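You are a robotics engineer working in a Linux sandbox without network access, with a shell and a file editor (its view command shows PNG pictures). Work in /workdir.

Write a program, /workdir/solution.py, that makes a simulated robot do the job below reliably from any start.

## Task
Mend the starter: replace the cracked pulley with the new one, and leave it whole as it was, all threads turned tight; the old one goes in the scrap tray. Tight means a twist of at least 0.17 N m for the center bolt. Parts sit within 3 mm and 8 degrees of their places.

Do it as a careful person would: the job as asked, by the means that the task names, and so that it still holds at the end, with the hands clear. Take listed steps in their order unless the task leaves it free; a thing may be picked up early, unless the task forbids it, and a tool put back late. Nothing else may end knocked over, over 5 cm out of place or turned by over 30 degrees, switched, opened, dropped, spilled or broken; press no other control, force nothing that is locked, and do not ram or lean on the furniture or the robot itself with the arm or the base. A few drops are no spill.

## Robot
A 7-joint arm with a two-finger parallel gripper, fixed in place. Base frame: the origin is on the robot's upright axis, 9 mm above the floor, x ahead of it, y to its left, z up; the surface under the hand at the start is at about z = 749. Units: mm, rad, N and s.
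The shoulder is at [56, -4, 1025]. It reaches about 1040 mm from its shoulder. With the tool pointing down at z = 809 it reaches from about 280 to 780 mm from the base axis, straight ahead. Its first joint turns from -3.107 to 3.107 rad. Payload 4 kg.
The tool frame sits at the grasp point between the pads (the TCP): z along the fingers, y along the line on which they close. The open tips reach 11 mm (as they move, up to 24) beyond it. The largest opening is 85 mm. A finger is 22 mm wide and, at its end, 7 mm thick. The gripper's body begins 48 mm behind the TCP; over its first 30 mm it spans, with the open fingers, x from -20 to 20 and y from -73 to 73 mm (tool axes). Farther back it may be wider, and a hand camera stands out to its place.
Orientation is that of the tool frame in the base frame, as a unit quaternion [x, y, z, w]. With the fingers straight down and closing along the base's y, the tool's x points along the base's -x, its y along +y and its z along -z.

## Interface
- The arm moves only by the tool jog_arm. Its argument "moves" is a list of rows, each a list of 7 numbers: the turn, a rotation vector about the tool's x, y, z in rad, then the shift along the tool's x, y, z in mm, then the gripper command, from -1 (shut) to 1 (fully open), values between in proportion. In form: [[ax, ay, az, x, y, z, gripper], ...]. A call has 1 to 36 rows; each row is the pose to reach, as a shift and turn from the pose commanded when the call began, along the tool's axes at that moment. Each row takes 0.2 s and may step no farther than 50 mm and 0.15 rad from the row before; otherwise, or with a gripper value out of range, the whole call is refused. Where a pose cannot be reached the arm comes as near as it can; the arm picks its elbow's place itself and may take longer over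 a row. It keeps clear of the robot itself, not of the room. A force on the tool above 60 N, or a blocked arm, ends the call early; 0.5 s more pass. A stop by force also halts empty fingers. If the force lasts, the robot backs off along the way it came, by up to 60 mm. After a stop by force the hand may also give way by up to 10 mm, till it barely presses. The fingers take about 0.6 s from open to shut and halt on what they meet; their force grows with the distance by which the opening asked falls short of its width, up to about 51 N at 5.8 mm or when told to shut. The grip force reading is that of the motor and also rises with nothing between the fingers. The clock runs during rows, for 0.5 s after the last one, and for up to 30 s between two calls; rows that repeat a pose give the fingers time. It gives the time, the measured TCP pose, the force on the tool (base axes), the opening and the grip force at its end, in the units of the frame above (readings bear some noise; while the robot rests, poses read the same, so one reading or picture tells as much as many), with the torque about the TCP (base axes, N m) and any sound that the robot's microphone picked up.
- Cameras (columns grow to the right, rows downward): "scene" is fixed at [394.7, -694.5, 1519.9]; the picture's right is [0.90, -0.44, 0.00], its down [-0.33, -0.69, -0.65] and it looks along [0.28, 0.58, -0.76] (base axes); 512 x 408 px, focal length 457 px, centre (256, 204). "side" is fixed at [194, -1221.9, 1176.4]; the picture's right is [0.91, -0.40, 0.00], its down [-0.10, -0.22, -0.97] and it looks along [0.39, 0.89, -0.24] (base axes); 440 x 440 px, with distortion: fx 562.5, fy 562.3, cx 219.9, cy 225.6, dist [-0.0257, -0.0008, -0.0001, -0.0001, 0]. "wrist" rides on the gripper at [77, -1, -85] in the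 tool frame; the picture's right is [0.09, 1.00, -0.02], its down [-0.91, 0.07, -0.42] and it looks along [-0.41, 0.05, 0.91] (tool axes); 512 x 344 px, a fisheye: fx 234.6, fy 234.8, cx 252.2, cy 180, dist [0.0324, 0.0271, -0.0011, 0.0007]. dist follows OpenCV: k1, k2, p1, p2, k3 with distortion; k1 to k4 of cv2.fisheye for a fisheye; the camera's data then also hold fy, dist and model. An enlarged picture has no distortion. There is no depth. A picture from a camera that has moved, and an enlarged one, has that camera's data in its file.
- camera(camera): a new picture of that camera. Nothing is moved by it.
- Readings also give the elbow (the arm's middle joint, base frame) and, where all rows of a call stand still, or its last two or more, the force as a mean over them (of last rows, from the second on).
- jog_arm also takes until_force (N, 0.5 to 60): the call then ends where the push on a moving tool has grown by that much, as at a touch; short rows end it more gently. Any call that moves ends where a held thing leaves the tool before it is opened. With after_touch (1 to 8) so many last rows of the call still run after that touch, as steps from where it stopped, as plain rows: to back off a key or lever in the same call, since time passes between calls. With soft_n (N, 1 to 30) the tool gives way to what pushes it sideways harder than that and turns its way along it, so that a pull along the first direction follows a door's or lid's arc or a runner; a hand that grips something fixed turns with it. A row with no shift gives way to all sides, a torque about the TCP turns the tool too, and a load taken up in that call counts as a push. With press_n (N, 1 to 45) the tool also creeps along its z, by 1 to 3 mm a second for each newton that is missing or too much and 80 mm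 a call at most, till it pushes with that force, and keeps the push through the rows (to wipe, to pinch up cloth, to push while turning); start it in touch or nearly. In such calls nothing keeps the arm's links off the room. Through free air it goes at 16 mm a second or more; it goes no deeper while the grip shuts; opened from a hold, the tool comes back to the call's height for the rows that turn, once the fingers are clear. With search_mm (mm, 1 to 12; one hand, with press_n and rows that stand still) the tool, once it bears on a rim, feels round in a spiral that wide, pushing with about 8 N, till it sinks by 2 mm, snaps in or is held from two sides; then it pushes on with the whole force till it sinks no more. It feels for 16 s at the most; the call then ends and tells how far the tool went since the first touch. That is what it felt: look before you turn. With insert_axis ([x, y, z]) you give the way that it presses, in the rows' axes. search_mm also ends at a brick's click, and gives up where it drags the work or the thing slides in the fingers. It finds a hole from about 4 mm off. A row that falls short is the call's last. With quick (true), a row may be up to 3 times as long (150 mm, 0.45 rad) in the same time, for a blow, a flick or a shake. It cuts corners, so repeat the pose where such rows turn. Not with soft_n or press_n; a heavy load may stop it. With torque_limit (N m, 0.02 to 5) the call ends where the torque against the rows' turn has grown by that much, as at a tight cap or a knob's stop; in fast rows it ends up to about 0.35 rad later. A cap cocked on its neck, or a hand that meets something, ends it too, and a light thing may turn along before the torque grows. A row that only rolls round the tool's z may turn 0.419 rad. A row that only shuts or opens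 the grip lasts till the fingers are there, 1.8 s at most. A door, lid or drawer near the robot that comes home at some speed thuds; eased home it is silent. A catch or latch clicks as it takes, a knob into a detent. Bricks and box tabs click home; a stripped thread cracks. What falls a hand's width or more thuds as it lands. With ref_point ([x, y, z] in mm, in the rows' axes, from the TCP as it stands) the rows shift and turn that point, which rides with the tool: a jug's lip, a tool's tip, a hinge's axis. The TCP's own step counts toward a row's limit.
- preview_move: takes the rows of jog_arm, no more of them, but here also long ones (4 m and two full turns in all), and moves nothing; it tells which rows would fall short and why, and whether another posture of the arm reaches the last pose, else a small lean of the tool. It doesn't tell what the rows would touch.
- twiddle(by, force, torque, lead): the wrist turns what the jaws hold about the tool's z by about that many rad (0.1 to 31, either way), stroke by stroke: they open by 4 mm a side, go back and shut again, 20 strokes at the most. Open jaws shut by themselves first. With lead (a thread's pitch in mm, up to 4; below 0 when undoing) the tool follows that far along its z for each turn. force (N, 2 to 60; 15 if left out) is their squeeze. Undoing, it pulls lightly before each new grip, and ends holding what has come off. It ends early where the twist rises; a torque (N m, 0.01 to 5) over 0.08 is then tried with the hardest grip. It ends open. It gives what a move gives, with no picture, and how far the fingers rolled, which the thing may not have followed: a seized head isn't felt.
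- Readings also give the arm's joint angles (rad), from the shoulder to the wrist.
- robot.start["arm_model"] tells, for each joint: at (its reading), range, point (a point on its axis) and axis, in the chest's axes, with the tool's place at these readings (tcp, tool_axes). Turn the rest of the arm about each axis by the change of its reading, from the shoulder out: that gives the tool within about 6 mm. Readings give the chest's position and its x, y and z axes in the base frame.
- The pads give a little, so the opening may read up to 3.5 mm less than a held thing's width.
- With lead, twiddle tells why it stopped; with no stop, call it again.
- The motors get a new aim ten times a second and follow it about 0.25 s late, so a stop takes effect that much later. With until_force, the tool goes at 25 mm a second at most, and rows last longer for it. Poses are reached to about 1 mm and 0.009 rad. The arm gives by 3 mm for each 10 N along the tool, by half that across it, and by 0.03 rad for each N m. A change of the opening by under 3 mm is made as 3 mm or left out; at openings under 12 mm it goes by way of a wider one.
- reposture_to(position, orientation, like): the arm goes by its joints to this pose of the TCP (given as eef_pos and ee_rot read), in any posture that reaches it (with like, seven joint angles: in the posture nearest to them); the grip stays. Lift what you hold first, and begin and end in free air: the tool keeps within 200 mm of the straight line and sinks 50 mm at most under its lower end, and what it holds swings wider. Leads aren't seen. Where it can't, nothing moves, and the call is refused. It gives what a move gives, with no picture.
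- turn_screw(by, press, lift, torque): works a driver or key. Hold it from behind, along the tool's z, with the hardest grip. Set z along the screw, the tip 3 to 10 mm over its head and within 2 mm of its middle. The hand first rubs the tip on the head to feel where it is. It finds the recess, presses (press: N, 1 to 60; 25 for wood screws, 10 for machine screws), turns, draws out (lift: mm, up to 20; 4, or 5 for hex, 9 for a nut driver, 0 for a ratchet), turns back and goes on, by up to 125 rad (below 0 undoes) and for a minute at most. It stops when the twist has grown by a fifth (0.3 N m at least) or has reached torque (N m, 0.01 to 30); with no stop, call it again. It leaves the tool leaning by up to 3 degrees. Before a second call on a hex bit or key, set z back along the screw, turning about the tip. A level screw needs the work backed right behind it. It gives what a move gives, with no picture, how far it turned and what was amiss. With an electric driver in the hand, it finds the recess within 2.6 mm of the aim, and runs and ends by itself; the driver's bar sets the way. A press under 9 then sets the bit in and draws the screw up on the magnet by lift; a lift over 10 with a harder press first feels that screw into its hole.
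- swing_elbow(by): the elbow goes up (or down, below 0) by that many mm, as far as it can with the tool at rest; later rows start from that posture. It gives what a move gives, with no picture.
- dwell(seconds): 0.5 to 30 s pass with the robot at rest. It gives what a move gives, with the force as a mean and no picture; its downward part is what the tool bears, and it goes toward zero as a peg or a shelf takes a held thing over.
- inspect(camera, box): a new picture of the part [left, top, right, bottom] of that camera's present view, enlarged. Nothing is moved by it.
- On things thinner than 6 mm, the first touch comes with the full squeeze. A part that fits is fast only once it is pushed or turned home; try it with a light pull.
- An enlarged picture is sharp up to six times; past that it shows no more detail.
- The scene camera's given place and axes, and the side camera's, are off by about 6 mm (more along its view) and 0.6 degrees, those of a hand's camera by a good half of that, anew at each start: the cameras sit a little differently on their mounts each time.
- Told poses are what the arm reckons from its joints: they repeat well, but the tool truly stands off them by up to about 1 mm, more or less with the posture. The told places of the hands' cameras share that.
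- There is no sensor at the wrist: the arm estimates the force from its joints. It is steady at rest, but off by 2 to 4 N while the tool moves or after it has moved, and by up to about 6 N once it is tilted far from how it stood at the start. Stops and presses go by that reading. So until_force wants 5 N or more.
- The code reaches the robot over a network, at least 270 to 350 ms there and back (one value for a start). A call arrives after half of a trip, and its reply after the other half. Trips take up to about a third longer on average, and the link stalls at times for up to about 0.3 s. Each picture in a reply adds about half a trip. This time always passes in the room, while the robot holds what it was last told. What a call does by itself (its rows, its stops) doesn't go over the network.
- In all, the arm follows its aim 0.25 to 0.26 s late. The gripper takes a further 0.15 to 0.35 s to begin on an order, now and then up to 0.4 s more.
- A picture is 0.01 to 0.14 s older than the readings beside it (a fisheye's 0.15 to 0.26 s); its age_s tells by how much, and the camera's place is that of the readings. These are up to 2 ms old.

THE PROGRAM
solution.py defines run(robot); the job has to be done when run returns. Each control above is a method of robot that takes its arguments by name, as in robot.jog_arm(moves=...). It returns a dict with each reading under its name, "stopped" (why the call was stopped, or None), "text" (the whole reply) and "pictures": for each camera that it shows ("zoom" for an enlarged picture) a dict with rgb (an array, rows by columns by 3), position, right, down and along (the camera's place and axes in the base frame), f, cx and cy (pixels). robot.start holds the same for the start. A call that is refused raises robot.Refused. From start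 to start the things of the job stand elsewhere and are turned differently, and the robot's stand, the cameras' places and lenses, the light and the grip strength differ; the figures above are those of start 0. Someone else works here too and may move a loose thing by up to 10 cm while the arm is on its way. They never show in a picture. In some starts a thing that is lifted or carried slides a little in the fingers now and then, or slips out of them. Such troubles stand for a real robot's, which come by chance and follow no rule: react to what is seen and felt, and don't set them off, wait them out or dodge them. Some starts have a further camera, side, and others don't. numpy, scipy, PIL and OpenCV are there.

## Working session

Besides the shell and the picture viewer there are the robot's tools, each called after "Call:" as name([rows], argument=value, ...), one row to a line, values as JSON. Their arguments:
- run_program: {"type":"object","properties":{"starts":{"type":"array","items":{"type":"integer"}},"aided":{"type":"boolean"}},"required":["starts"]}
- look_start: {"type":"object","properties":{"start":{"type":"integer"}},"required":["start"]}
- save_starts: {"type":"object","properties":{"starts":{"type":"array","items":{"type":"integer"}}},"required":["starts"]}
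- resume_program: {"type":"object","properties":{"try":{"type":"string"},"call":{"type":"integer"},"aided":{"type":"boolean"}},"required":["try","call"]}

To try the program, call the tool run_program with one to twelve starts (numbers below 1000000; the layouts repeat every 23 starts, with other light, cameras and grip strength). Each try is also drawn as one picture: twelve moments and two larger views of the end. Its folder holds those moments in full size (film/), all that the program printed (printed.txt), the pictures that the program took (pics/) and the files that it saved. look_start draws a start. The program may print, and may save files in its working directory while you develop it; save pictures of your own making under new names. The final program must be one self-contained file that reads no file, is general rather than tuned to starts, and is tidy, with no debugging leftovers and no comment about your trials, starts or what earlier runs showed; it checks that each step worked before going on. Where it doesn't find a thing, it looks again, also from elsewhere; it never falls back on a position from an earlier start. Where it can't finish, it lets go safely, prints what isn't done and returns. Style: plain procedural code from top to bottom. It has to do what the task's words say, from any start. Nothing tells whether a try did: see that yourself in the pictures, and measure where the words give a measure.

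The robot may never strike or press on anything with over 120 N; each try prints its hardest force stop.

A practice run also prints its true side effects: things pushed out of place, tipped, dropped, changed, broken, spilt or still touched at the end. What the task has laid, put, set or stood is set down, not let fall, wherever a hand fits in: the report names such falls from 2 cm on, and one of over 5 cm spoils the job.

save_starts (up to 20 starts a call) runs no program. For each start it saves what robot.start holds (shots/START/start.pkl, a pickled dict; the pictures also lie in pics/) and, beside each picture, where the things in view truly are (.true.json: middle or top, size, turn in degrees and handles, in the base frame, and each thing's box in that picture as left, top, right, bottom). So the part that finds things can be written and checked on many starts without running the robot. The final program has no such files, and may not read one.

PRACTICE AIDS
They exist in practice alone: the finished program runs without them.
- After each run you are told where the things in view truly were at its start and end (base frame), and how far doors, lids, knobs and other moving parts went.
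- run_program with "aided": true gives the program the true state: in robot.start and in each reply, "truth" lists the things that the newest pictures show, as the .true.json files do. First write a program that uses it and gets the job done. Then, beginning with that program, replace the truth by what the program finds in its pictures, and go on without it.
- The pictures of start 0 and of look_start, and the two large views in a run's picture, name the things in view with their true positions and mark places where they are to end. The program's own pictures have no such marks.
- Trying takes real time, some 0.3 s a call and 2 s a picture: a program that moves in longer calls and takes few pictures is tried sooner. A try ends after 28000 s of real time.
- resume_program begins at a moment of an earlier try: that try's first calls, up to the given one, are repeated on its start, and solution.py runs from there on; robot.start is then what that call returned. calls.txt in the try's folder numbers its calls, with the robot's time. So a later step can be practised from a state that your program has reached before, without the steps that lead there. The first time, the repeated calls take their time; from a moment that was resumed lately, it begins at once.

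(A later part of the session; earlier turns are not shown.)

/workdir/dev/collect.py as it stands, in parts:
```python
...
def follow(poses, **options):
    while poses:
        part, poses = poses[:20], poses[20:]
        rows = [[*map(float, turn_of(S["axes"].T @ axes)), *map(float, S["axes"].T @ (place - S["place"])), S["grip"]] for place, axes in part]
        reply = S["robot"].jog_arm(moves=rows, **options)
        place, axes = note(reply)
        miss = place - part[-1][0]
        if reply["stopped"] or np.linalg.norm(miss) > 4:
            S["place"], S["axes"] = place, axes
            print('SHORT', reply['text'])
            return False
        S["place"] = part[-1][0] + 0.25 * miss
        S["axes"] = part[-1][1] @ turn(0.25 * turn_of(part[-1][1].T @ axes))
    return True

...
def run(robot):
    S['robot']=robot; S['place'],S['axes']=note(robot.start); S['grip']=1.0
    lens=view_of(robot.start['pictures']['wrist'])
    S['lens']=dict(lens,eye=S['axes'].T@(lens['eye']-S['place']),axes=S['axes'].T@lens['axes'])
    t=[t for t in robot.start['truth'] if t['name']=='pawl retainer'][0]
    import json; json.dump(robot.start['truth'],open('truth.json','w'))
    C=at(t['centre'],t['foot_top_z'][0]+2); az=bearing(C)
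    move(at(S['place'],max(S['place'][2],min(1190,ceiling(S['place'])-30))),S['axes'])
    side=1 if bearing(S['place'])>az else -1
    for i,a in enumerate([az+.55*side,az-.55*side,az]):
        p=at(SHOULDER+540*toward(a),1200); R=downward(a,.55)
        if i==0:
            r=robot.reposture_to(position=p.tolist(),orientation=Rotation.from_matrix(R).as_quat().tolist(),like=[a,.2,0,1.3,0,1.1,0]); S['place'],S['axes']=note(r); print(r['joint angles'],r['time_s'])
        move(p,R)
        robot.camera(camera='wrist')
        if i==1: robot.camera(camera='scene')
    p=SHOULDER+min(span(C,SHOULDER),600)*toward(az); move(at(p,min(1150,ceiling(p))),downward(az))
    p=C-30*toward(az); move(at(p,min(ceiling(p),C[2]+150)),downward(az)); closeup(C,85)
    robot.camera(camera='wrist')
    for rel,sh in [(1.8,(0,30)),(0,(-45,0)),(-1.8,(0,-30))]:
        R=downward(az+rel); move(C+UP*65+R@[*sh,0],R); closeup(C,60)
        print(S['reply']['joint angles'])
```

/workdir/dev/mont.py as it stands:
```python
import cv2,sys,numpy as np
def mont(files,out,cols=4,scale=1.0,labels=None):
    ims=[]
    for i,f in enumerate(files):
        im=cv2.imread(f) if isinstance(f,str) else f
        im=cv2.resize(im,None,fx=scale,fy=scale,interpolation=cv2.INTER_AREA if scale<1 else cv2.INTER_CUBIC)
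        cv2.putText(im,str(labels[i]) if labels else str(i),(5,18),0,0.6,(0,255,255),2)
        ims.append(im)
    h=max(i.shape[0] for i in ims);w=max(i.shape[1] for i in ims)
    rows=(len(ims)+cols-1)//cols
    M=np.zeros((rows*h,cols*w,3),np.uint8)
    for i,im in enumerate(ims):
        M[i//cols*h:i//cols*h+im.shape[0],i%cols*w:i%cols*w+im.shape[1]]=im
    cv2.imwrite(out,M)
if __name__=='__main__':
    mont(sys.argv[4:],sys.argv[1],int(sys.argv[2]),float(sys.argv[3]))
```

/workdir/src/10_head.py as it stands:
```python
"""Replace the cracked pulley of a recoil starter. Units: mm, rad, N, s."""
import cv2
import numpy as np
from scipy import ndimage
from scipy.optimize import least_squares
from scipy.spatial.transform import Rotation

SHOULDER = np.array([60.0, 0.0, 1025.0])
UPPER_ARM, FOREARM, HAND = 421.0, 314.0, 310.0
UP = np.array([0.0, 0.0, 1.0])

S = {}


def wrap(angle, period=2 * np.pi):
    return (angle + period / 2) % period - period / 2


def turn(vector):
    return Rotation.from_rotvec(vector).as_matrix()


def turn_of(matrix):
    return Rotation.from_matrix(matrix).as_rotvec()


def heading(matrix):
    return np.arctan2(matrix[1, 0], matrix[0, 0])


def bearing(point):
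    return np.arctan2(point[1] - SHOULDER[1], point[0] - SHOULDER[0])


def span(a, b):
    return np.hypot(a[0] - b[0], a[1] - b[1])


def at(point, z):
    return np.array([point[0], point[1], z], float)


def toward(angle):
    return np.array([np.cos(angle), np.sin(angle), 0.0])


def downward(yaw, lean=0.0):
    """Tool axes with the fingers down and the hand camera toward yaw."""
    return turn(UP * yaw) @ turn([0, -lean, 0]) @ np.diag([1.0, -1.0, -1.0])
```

Call:
run_program(starts=[1,9,13], aided=true)

```text
start 1: the program ran to its end; ended at 60 s after 22 calls; force stops 0; side effects: none; picture: runs/008_start1/film.png
truly, at the start (base frame, mm): new pulley middle [566.0, -95.0, 725.0], turned -33.0 degrees; starter pawl middle [778.0, -40.0, 754.0], turned -77.0 degrees; pawl retainer middle [768.0, -9.0, 768.0], turned -77.0 degrees; center bolt middle [768.0, -9.0, 772.0], turned -77.0 degrees; cracked pulley middle [768.0, -9.0, 748.0], turned -77.0 degrees; scrap tray top [649.0, 221.0, 715.0], turned -60.0 degrees; brake fluid bottle middle [420.0, 53.0, 821.0], turned 40.0 degrees; scrap tray middle [649.0, 221.0, 722.0], turned -60.0 degrees
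truly, at the end (base frame, mm): new pulley middle [566.0, -95.0, 725.0], turned -33.0 degrees; starter pawl middle [778.0, -40.0, 754.0], turned -77.0 degrees; pawl retainer middle [768.0, -9.0, 768.0], turned -77.0 degrees; center bolt middle [768.0, -9.0, 772.0], turned -77.0 degrees; cracked pulley middle [768.0, -9.0, 748.0], turned -77.0 degrees; scrap tray top [649.0, 221.0, 715.0], turned -60.0 degrees; leaflet middle [1025.0, -36.0, 840.0], turned -83.0 degrees; scrap tray middle [649.0, 221.0, 722.0], turned -60.0 degrees; brake fluid bottle middle [420.0, 53.0, 821.0], turned 40.0 degrees
[-0.508, 0.155, 0.077, 1.339, -0.026, 1.101, 0.024] 24.6
SHORT time_s: 49.3
eef_pos: [786.8, -3.5, 838.8]
ee_rot: [0.716, 0.698, 0.001, 0.005]
ft_force: [0.5, 0.8, 0.8]
torque: [0.07, 0.04, 0.02]
opening: 85.1
grip_force: 0.1
joint angles: [-0.007, 1.391, -0.201, 0.035, 0.206, 1.709, 1.545]
elbow: [474.2, -8.1, 1101.9]
out of reach, approached as far as the arm can: row 15 (row 15: joint 4 at its end (1 is at the shoulder); short by 6.0 mm and 0.087 rad)
joints allow a turn about the tool's z of: [4.538, -1.396]
chest position: [-0.2, 0.2, 1025.0]
chest axes: [[1.0, 0.0, 0.0], [0.0, 1.0, 0.0], [0.0, 0.0, 1.0]]
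[-0.007, 1.391, -0.201, 0.035, 0.206, 1.709, 1.545]
[-0.019, 1.047, -0.005, 0.841, 0.0, 1.255, 0.0]
SHORT time_s: 59.4
eef_pos: [789.0, -15.5, 827.4]
ee_rot: [-0.674, 0.738, -0.003, 0.004]
ft_force: [0.3, -0.7, 0.4]
torque: [0.22, -0.05, 0.04]
opening: 85.1
grip_force: 0.0
joint angles: [-0.017, 1.4, 0.344, 0.031, -0.344, 1.703, -1.634]
elbow: [475.0, -12.9, 1094.9]
out of reach, approached as far as the arm can: row 16 (row 16: joint 4 at its end (1 is at the shoulder); short by 6.0 mm and 0.087 rad)
joints allow a turn about the tool's z of: [1.396, -4.538]
chest position: [-0.2, 0.2, 1025.0]
chest axes: [[1.0, 0.0, 0.0], [0.0, 1.0, 0.0], [0.0, 0.0, 1.0]]
[-0.017, 1.4, 0.344, 0.031, -0.344, 1.703, -1.634]

start 9: the program ran to its end; ended at 45 s after 20 calls; force stops 0; side effects: none; picture: runs/008_start9/film.png
truly, at the start (base frame, mm): new pulley middle [626.0, 105.0, 822.0], turned -101.0 degrees; starter pawl middle [734.0, -189.0, 855.0], turned -76.0 degrees; starter pawl middle [712.0, -121.0, 855.0], turned 104.0 degrees; pawl retainer middle [723.0, -155.0, 871.0], turned -76.0 degrees; center bolt middle [723.0, -155.0, 875.0], turned -76.0 degrees; cracked pulley middle [723.0, -155.0, 848.0], turned -76.0 degrees; scrap tray top [613.0, -379.0, 811.0], turned -94.0 degrees; spark plug socket middle [501.0, -67.0, 856.0], turned -90.0 degrees; brake fluid bottle middle [771.0, 242.0, 925.0], turned -126.0 degrees
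truly, at the end (base frame, mm): new pulley middle [626.0, 105.0, 822.0], turned -101.0 degrees; starter pawl middle [734.0, -189.0, 855.0], turned -76.0 degrees; starter pawl middle [712.0, -121.0, 855.0], turned 104.0 degrees; pawl retainer middle [723.0, -155.0, 871.0], turned -76.0 degrees; center bolt middle [723.0, -155.0, 875.0], turned -76.0 degrees; cracked pulley middle [723.0, -155.0, 848.0], turned -76.0 degrees; scrap tray top [613.0, -379.0, 811.0], turned -94.0 degrees; spark plug socket middle [501.0, -67.0, 856.0], turned -90.0 degrees; scrap tray middle [613.0, -379.0, 818.0], turned -94.0 degrees; leaflet middle [1017.0, -44.0, 945.0], turned -81.0 degrees; paint can middle [959.0, -443.0, 889.0], turned -84.0 degrees; brake fluid bottle middle [771.0, 242.0, 925.0], turned -126.0 degrees
[0.246, 0.155, -0.091, 1.342, 0.026, 1.094, -0.016] 10.3
SHORT time_s: 34.0
eef_pos: [748.2, -153.2, 935.3]
ee_rot: [0.747, 0.665, 0.003, 0.005]
ft_force: [0.9, 1.5, 0.8]
torque: [-0.2, 0.16, -0.04]
opening: 85.2
grip_force: 0.1
joint angles: [-0.216, 1.253, 0.365, 0.019, -0.363, 1.859, 1.679]
elbow: [450.0, -92.0, 1154.1]
out of reach, approached as far as the arm can: row 16 (row 16: joint 4 at its end (1 is at the shoulder); short by 4.0 mm and 0.035 rad)
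joints allow a turn about the tool's z of: [4.712, -1.222]
chest position: [0.0, -0.0, 1024.8]
chest axes: [[1.0, 0.0, 0.0], [0.0, 1.0, 0.0], [0.0, 0.0, 1.0]]
[-0.216, 1.253, 0.365, 0.019, -0.363, 1.859, 1.679]
[-0.014, 0.92, 0.607, 0.873, -0.482, 1.459, 0.243]
SHORT time_s: 44.0
eef_pos: [744.5, -167.1, 928.8]
ee_rot: [-0.559, 0.829, -0.002, 0.0]
ft_force: [0.1, 2.4, -0.1]
torque: [-0.35, 0.03, -0.08]
opening: 85.2
grip_force: 0.0
joint angles: [-0.223, 1.253, 0.845, 0.033, -0.834, 1.862, -1.705]
elbow: [450.2, -95.9, 1152.0]
out of reach, approached as far as the arm can: row 17 (row 17: joint 4 at its end (1 is at the shoulder); short by 5.0 mm and 0.07 rad)
joints allow a turn about the tool's z of: [1.396, -4.712]
chest position: [0.0, -0.0, 1024.8]
chest axes: [[1.0, 0.0, 0.0], [0.0, 1.0, 0.0], [0.0, 0.0, 1.0]]
[-0.223, 1.253, 0.845, 0.033, -0.834, 1.862, -1.705]

start 13: the program ran to its end; ended at 43 s after 20 calls; force stops 0; side effects: none; picture: runs/008_start13/film.png
truly, at the start (base frame, mm): new pulley middle [680.0, -254.0, 794.0], turned 158.0 degrees; starter pawl middle [744.0, -116.0, 826.0], turned -79.0 degrees; starter pawl middle [724.0, -45.0, 826.0], turned 101.0 degrees; pawl retainer middle [734.0, -80.0, 841.0], turned -79.0 degrees; center bolt middle [734.0, -80.0, 845.0], turned -79.0 degrees; cracked pulley middle [734.0, -80.0, 819.0], turned -79.0 degrees; scrap tray top [699.0, 298.0, 783.0], turned -53.0 degrees; mineral spirits bottle middle [500.0, -59.0, 910.0], turned -58.0 degrees; spark plug socket middle [568.0, 66.0, 830.0], turned -133.0 degrees
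truly, at the end (base frame, mm): new pulley middle [680.0, -254.0, 794.0], turned 158.0 degrees; starter pawl middle [744.0, -116.0, 826.0], turned -79.0 degrees; starter pawl middle [724.0, -45.0, 826.0], turned 101.0 degrees; pawl retainer middle [734.0, -80.0, 841.0], turned -79.0 degrees; center bolt middle [734.0, -80.0, 845.0], turned -79.0 degrees; cracked pulley middle [734.0, -80.0, 819.0], turned -79.0 degrees; scrap tray top [699.0, 298.0, 783.0], turned -53.0 degrees; leaflet middle [999.0, -148.0, 920.0], turned -94.0 degrees; spark plug socket middle [568.0, 66.0, 830.0], turned -133.0 degrees; mineral spirits bottle middle [500.0, -59.0, 910.0], turned -58.0 degrees; scrap tray middle [699.0, 298.0, 790.0], turned -53.0 degrees
[-0.648, 0.155, 0.031, 1.34, -0.014, 1.1, 0.007] 10.4
[-0.136, 1.257, -0.368, 0.161, 0.351, 1.738, 1.756]
[-0.188, 0.906, -0.171, 0.918, 0.136, 1.326, -0.068]
[-0.117, 1.232, 0.15, 0.194, -0.141, 1.717, -1.773]
```

```bash
ls /workdir/runs /workdir/runs/*start13
```

```text
/workdir/runs:
003_start0
004_start0
005_start0
006_start0
007_start0
008_start1
008_start13
008_start9

/workdir/runs/008_start13:
calls.txt
film
film.png
pics
printed.txt
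solution.py
truth.json
```

```bash
cd /workdir; sed -i 's/\[(1.8,(0,30)),(0,(-45,0)),(-1.8,(0,-30))\]/[(1.8,(0,-30)),(0,(-45,0)),(-1.8,(0,30))]/; s/; print(r\[.joint angles.\],r\[.time_s.\])//; /print(S\[.reply.\]\[.joint angles.\])/d' dev/collect.py; sed -i "s/print('SHORT', reply\['text'\])/print('SHORT', reply['eef_pos'], reply['joint angles'])/" dev/collect.py; cat src/10_head.py src/20_cam.py dev/collect.py > solution.py
```

```text
(no output)
```

Call:
run_program(starts=[25,26,28,29,30,31,33,34,35,40,43,45], aided=true)

```text
start 25: the program ran to its end; ended at 44 s after 20 calls; force stops 0; side effects: none; picture: runs/009_start25/film.png
truly, at the start (base frame, mm): new pulley middle [624.0, -391.0, 773.0], turned 9.0 degrees; starter pawl middle [706.0, -231.0, 806.0], turned -82.0 degrees; starter pawl middle [690.0, -158.0, 806.0], turned 98.0 degrees; pawl retainer middle [698.0, -195.0, 822.0], turned -82.0 degrees; center bolt middle [698.0, -195.0, 826.0], turned -82.0 degrees; cracked pulley middle [698.0, -195.0, 799.0], turned -82.0 degrees; scrap tray top [719.0, 98.0, 762.0], turned -75.0 degrees; paint can middle [438.0, -195.0, 834.0], turned -15.0 degrees; chain lube can middle [522.0, 37.0, 842.0], turned -143.0 degrees; kitchen roll middle [519.0, -604.0, 869.0], turned -67.0 degrees
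truly, at the end (base frame, mm): new pulley middle [624.0, -391.0, 773.0], turned 9.0 degrees; starter pawl middle [706.0, -231.0, 806.0], turned -82.0 degrees; starter pawl middle [690.0, -158.0, 806.0], turned 98.0 degrees; pawl retainer middle [698.0, -195.0, 822.0], turned -82.0 degrees; center bolt middle [698.0, -195.0, 826.0], turned -82.0 degrees; cracked pulley middle [698.0, -195.0, 799.0], turned -82.0 degrees; scrap tray top [719.0, 98.0, 762.0], turned -75.0 degrees; paint can middle [438.0, -195.0, 834.0], turned -15.0 degrees; chain lube can middle [522.0, 37.0, 842.0], turned -143.0 degrees; leaflet middle [976.0, -240.0, 886.0], turned -76.0 degrees; scrap tray middle [719.0, 98.0, 769.0], turned -75.0 degrees

start 26: the program ran to its end; ended at 42 s after 20 calls; force stops 0; side effects: none; picture: runs/009_start26/film.png
truly, at the start (base frame, mm): new pulley middle [460.0, -494.0, 809.0], turned 84.0 degrees; starter pawl middle [602.0, -391.0, 840.0], turned -99.0 degrees; pawl retainer middle [605.0, -355.0, 855.0], turned -99.0 degrees; center bolt middle [605.0, -355.0, 859.0], turned -99.0 degrees; cracked pulley middle [605.0, -355.0, 834.0], turned -99.0 degrees; scrap tray top [679.0, 62.0, 798.0], turned -56.0 degrees
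truly, at the end (base frame, mm): new pulley middle [460.0, -494.0, 809.0], turned 84.0 degrees; starter pawl middle [602.0, -391.0, 840.0], turned -99.0 degrees; pawl retainer middle [605.0, -355.0, 855.0], turned -99.0 degrees; center bolt middle [605.0, -355.0, 859.0], turned -99.0 degrees; cracked pulley middle [605.0, -355.0, 834.0], turned -99.0 degrees; scrap tray top [679.0, 62.0, 798.0], turned -56.0 degrees; leaflet middle [846.0, -515.0, 934.0], turned -112.0 degrees; scrap tray middle [679.0, 62.0, 805.0], turned -56.0 degrees

start 28: the program ran to its end; ended at 43 s after 20 calls; force stops 0; side effects: none; picture: runs/009_start28/film.png
truly, at the start (base frame, mm): new pulley middle [614.0, 350.0, 735.0], turned 138.0 degrees; starter pawl middle [655.0, 76.0, 766.0], turned -85.0 degrees; starter pawl middle [643.0, 148.0, 766.0], turned 95.0 degrees; pawl retainer middle [649.0, 112.0, 781.0], turned -85.0 degrees; center bolt middle [649.0, 112.0, 785.0], turned -85.0 degrees; cracked pulley middle [649.0, 112.0, 759.0], turned -85.0 degrees; scrap tray top [574.0, -142.0, 724.0], turned -106.0 degrees; spark plug socket middle [436.0, 173.0, 770.0], turned -166.0 degrees
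truly, at the end (base frame, mm): new pulley middle [614.0, 350.0, 735.0], turned 138.0 degrees; starter pawl middle [655.0, 76.0, 766.0], turned -85.0 degrees; starter pawl middle [643.0, 148.0, 766.0], turned 95.0 degrees; pawl retainer middle [649.0, 112.0, 781.0], turned -85.0 degrees; center bolt middle [649.0, 112.0, 785.0], turned -85.0 degrees; cracked pulley middle [649.0, 112.0, 759.0], turned -85.0 degrees; scrap tray top [574.0, -142.0, 724.0], turned -106.0 degrees; spark plug socket middle [436.0, 173.0, 770.0], turned -166.0 degrees; scrap tray middle [574.0, -142.0, 731.0], turned -106.0 degrees; leaflet middle [910.0, 83.0, 858.0], turned -92.0 degrees

start 29: the program ran to its end; ended at 57 s after 22 calls; force stops 0; side effects: none; picture: runs/009_start29/film.png
truly, at the start (base frame, mm): new pulley middle [627.0, 31.0, 722.0], turned -121.0 degrees; starter pawl middle [635.0, -386.0, 754.0], turned -95.0 degrees; starter pawl middle [636.0, -313.0, 754.0], turned 85.0 degrees; pawl retainer middle [636.0, -349.0, 769.0], turned -95.0 degrees; center bolt middle [636.0, -349.0, 773.0], turned -95.0 degrees; cracked pulley middle [636.0, -349.0, 747.0], turned -95.0 degrees; scrap tray top [561.0, -573.0, 710.0], turned -102.0 degrees; mineral spirits bottle middle [824.0, 37.0, 823.0], turned -174.0 degrees; spark plug middle [613.0, 301.0, 754.0], turned -95.0 degrees; cover gasket middle [725.0, 217.0, 715.0], turned -95.0 degrees; cover bolt middle [617.0, 341.0, 728.0], turned -95.0 degrees
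truly, at the end (base frame, mm): new pulley middle [627.0, 31.0, 722.0], turned -121.0 degrees; starter pawl middle [635.0, -386.0, 754.0], turned -95.0 degrees; starter pawl middle [636.0, -313.0, 754.0], turned 85.0 degrees; pawl retainer middle [636.0, -349.0, 769.0], turned -95.0 degrees; center bolt middle [636.0, -349.0, 773.0], turned -95.0 degrees; cracked pulley middle [636.0, -349.0, 747.0], turned -95.0 degrees; scrap tray top [561.0, -573.0, 710.0], turned -102.0 degrees; leaflet middle [878.0, -309.0, 832.0], turned -97.0 degrees; scrap tray middle [561.0, -573.0, 718.0], turned -102.0 degrees; mineral spirits bottle middle [824.0, 37.0, 823.0], turned -174.0 degrees

start 30: the program ran to its end; ended at 42 s after 20 calls; force stops 0; side effects: none; picture: runs/009_start30/film.png
truly, at the start (base frame, mm): new pulley middle [203.0, -665.0, 743.0], turned 97.0 degrees; starter pawl middle [429.0, -573.0, 777.0], turned -139.0 degrees; starter pawl middle [478.0, -523.0, 777.0], turned 41.0 degrees; pawl retainer middle [454.0, -548.0, 793.0], turned -139.0 degrees; center bolt middle [454.0, -548.0, 798.0], turned -139.0 degrees; cracked pulley middle [454.0, -548.0, 770.0], turned -139.0 degrees; scrap tray top [646.0, -334.0, 731.0], turned -117.0 degrees; brake fluid bottle middle [442.0, -126.0, 844.0], turned 31.0 degrees
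truly, at the end (base frame, mm): new pulley middle [203.0, -665.0, 743.0], turned 97.0 degrees; starter pawl middle [429.0, -573.0, 777.0], turned -139.0 degrees; starter pawl middle [478.0, -523.0, 777.0], turned 41.0 degrees; pawl retainer middle [454.0, -548.0, 793.0], turned -139.0 degrees; center bolt middle [454.0, -548.0, 798.0], turned -139.0 degrees; cracked pulley middle [454.0, -548.0, 770.0], turned -139.0 degrees; scrap tray top [646.0, -334.0, 731.0], turned -117.0 degrees; leaflet middle [503.0, -799.0, 864.0], turned -140.0 degrees; scrap tray middle [646.0, -334.0, 738.0], turned -117.0 degrees; brake fluid bottle middle [442.0, -126.0, 844.0], turned 31.0 degrees

start 31: the program ran to its end; ended at 47 s after 20 calls; force stops 0; side effects: none; picture: runs/009_start31/film.png
truly, at the start (base frame, mm): new pulley middle [675.0, 22.0, 676.0], turned 31.0 degrees; starter pawl middle [688.0, -300.0, 704.0], turned -88.0 degrees; starter pawl middle [681.0, -236.0, 704.0], turned 92.0 degrees; pawl retainer middle [685.0, -268.0, 718.0], turned -88.0 degrees; center bolt middle [685.0, -268.0, 722.0], turned -88.0 degrees; cracked pulley middle [685.0, -268.0, 699.0], turned -88.0 degrees; scrap tray top [625.0, -461.0, 667.0], turned -76.0 degrees; spark plug middle [571.0, 356.0, 709.0], turned -88.0 degrees; cover bolt middle [570.0, 402.0, 684.0], turned -88.0 degrees; cover gasket middle [709.0, 295.0, 671.0], turned -88.0 degrees; cover bolt middle [569.0, 448.0, 684.0], turned -88.0 degrees; valve cover middle [683.0, 452.0, 697.0], turned -39.0 degrees
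truly, at the end (base frame, mm): new pulley middle [675.0, 22.0, 676.0], turned 31.0 degrees; starter pawl middle [688.0, -300.0, 704.0], turned -88.0 degrees; pawl retainer middle [685.0, -268.0, 718.0], turned -88.0 degrees; center bolt middle [685.0, -268.0, 722.0], turned -88.0 degrees; cracked pulley middle [685.0, -268.0, 699.0], turned -88.0 degrees; scrap tray top [625.0, -461.0, 667.0], turned -76.0 degrees; scrap tray middle [625.0, -461.0, 673.0], turned -76.0 degrees; leaflet middle [912.0, -373.0, 786.0], turned -87.0 degrees; chain lube can middle [371.0, -379.0, 744.0], turned -108.0 degrees; spray can middle [570.0, -666.0, 755.0], turned 78.0 degrees

start 33: the program ran to its end; ended at 59 s after 22 calls; force stops 0; side effects: none; picture: runs/009_start33/film.png
truly, at the start (base frame, mm): new pulley middle [467.0, -447.0, 655.0], turned -46.0 degrees; starter pawl middle [573.0, -243.0, 685.0], turned 85.0 degrees; pawl retainer middle [572.0, -278.0, 700.0], turned -95.0 degrees; center bolt middle [572.0, -278.0, 704.0], turned -95.0 degrees; cracked pulley middle [572.0, -278.0, 679.0], turned -95.0 degrees; scrap tray top [581.0, -1.0, 644.0], turned -89.0 degrees; scrap tray middle [581.0, -1.0, 651.0], turned -89.0 degrees; kitchen roll middle [372.0, -306.0, 747.0], turned 73.0 degrees
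truly, at the end (base frame, mm): new pulley middle [467.0, -447.0, 655.0], turned -46.0 degrees; starter pawl middle [572.0, -313.0, 685.0], turned -95.0 degrees; starter pawl middle [573.0, -243.0, 685.0], turned 85.0 degrees; pawl retainer middle [572.0, -278.0, 700.0], turned -95.0 degrees; center bolt middle [572.0, -278.0, 704.0], turned -95.0 degrees; cracked pulley middle [572.0, -278.0, 679.0], turned -95.0 degrees; scrap tray top [581.0, -1.0, 644.0], turned -89.0 degrees; kitchen roll middle [372.0, -306.0, 747.0], turned 73.0 degrees; scrap tray middle [581.0, -1.0, 651.0], turned -89.0 degrees; leaflet middle [821.0, -378.0, 763.0], turned -100.0 degrees; paint can middle [288.0, -561.0, 714.0], turned -158.0 degrees

start 34: the program ran to its end; ended at 44 s after 20 calls; force stops 0; side effects: none; picture: runs/009_start34/film.png
truly, at the start (base frame, mm): new pulley middle [656.0, 207.0, 807.0], turned 89.0 degrees; starter pawl middle [672.0, -125.0, 839.0], turned -79.0 degrees; starter pawl middle [652.0, -51.0, 839.0], turned 101.0 degrees; pawl retainer middle [662.0, -88.0, 855.0], turned -79.0 degrees; center bolt middle [662.0, -88.0, 859.0], turned -79.0 degrees; cracked pulley middle [662.0, -88.0, 833.0], turned -79.0 degrees; scrap tray top [704.0, -341.0, 796.0], turned -54.0 degrees; paint can middle [429.0, 24.0, 872.0], turned 41.0 degrees; mineral spirits bottle middle [462.0, -330.0, 918.0], turned 102.0 degrees
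truly, at the end (base frame, mm): new pulley middle [656.0, 207.0, 807.0], turned 89.0 degrees; starter pawl middle [672.0, -125.0, 839.0], turned -79.0 degrees; starter pawl middle [652.0, -51.0, 839.0], turned 101.0 degrees; pawl retainer middle [662.0, -88.0, 855.0], turned -79.0 degrees; center bolt middle [662.0, -88.0, 859.0], turned -79.0 degrees; cracked pulley middle [662.0, -88.0, 833.0], turned -79.0 degrees; scrap tray top [704.0, -341.0, 796.0], turned -54.0 degrees; paint can middle [429.0, 24.0, 872.0], turned 41.0 degrees; scrap tray middle [704.0, -341.0, 803.0], turned -54.0 degrees; mineral spirits bottle middle [462.0, -330.0, 918.0], turned 102.0 degrees; leaflet middle [917.0, 90.0, 927.0], turned -79.0 degrees

start 35: the program ran to its end; ended at 41 s after 20 calls; force stops 0; side effects: none; picture: runs/009_start35/film.png
truly, at the start (base frame, mm): new pulley middle [493.0, -314.0, 747.0], turned -18.0 degrees; starter pawl middle [396.0, -500.0, 777.0], turned 51.0 degrees; pawl retainer middle [376.0, -528.0, 791.0], turned -129.0 degrees; center bolt middle [376.0, -528.0, 795.0], turned -129.0 degrees; cracked pulley middle [376.0, -528.0, 770.0], turned -129.0 degrees; scrap tray top [230.0, -662.0, 737.0], turned -144.0 degrees; brake fluid bottle middle [220.0, -389.0, 838.0], turned -43.0 degrees; scrap tray middle [230.0, -662.0, 743.0], turned -144.0 degrees
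truly, at the end (base frame, mm): new pulley middle [493.0, -314.0, 747.0], turned -18.0 degrees; starter pawl middle [357.0, -556.0, 777.0], turned -129.0 degrees; starter pawl middle [396.0, -500.0, 777.0], turned 51.0 degrees; pawl retainer middle [376.0, -528.0, 791.0], turned -129.0 degrees; center bolt middle [376.0, -528.0, 795.0], turned -129.0 degrees; cracked pulley middle [376.0, -528.0, 770.0], turned -129.0 degrees; scrap tray top [230.0, -662.0, 737.0], turned -144.0 degrees; brake fluid bottle middle [220.0, -389.0, 838.0], turned -43.0 degrees; scrap tray middle [230.0, -662.0, 743.0], turned -144.0 degrees; leaflet middle [504.0, -722.0, 856.0], turned -134.0 degrees; spray bottle middle [716.0, -448.0, 858.0], turned -79.0 degrees

start 40: the program ran to its end; ended at 44 s after 20 calls; force stops 0; side effects: none; picture: runs/009_start40/film.png
truly, at the start (base frame, mm): new pulley middle [735.0, 136.0, 693.0], turned 136.0 degrees; starter pawl middle [727.0, -230.0, 725.0], turned -80.0 degrees; starter pawl middle [710.0, -160.0, 725.0], turned 100.0 degrees; pawl retainer middle [718.0, -195.0, 740.0], turned -80.0 degrees; center bolt middle [718.0, -195.0, 744.0], turned -80.0 degrees; cracked pulley middle [718.0, -195.0, 718.0], turned -80.0 degrees; scrap tray top [474.0, -330.0, 682.0], turned -108.0 degrees; scrap tray middle [474.0, -330.0, 689.0], turned -108.0 degrees
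truly, at the end (base frame, mm): new pulley middle [735.0, 136.0, 693.0], turned 136.0 degrees; starter pawl middle [727.0, -230.0, 725.0], turned -80.0 degrees; starter pawl middle [710.0, -160.0, 725.0], turned 100.0 degrees; pawl retainer middle [718.0, -195.0, 740.0], turned -80.0 degrees; center bolt middle [718.0, -195.0, 744.0], turned -80.0 degrees; cracked pulley middle [718.0, -195.0, 718.0], turned -80.0 degrees; scrap tray top [474.0, -330.0, 682.0], turned -108.0 degrees; scrap tray middle [474.0, -330.0, 689.0], turned -108.0 degrees; leaflet middle [1000.0, -222.0, 803.0], turned -88.0 degrees

start 43: the program ran to its end; ended at 43 s after 20 calls; force stops 0; side effects: none; picture: runs/009_start43/film.png
truly, at the start (base frame, mm): new pulley middle [272.0, -670.0, 818.0], turned -154.0 degrees; starter pawl middle [386.0, -567.0, 848.0], turned -148.0 degrees; starter pawl middle [447.0, -521.0, 848.0], turned 32.0 degrees; pawl retainer middle [417.0, -544.0, 863.0], turned -148.0 degrees; center bolt middle [417.0, -544.0, 867.0], turned -148.0 degrees; cracked pulley middle [417.0, -544.0, 842.0], turned -148.0 degrees; scrap tray top [615.0, -353.0, 807.0], turned -168.0 degrees; scrap tray middle [615.0, -353.0, 814.0], turned -168.0 degrees
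truly, at the end (base frame, mm): new pulley middle [272.0, -670.0, 818.0], turned -154.0 degrees; starter pawl middle [386.0, -567.0, 848.0], turned -148.0 degrees; pawl retainer middle [417.0, -544.0, 863.0], turned -148.0 degrees; center bolt middle [417.0, -544.0, 867.0], turned -148.0 degrees; cracked pulley middle [417.0, -544.0, 842.0], turned -148.0 degrees; scrap tray top [615.0, -353.0, 807.0], turned -168.0 degrees; scrap tray middle [615.0, -353.0, 814.0], turned -168.0 degrees; leaflet middle [553.0, -875.0, 940.0], turned -149.0 degrees

start 45: the program ran to its end; ended at 42 s after 20 calls; force stops 0; side effects: none; picture: runs/009_start45/film.png
truly, at the start (base frame, mm): new pulley middle [587.0, 110.0, 756.0], turned -10.0 degrees; starter pawl middle [657.0, -206.0, 784.0], turned -88.0 degrees; starter pawl middle [650.0, -143.0, 784.0], turned 92.0 degrees; pawl retainer middle [654.0, -175.0, 798.0], turned -88.0 degrees; center bolt middle [654.0, -175.0, 801.0], turned -88.0 degrees; cracked pulley middle [654.0, -175.0, 778.0], turned -88.0 degrees; scrap tray top [615.0, -427.0, 747.0], turned -68.0 degrees
truly, at the end (base frame, mm): new pulley middle [587.0, 110.0, 756.0], turned -10.0 degrees; starter pawl middle [657.0, -206.0, 784.0], turned -88.0 degrees; starter pawl middle [650.0, -143.0, 784.0], turned 92.0 degrees; pawl retainer middle [654.0, -175.0, 798.0], turned -88.0 degrees; center bolt middle [654.0, -175.0, 801.0], turned -88.0 degrees; cracked pulley middle [654.0, -175.0, 778.0], turned -88.0 degrees; scrap tray top [615.0, -427.0, 747.0], turned -68.0 degrees; leaflet middle [878.0, -169.0, 868.0], turned -100.0 degrees; scrap tray middle [615.0, -427.0, 753.0], turned -68.0 degrees
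```

```bash
cd /workdir; ls runs/009_start25/pics | grep png | tr '\n' ' '; F=""; for d in runs/008_start13 runs/009_start{25,29,33,34,35}; do F="$F $(ls $d/pics/*wrist.png | sed -n '2p;4p')"; done; python3 dev/mont.py dev/a.png 4 1.0 $F;  F=""; for d in runs/009_start{25,29,33,34,35,40}; do F="$F $(ls $d/pics/*zoom.png)"; done; python3 dev/mont.py dev/b.png 8 0.5 $F
```

```text
000_scene.png 000_side.png 000_wrist.png 005_wrist.png 009_wrist.png 010_scene.png 012_wrist.png 016_zoom.png 017_wrist.png 020_zoom.png 023_zoom.png 026_zoom.png 
```

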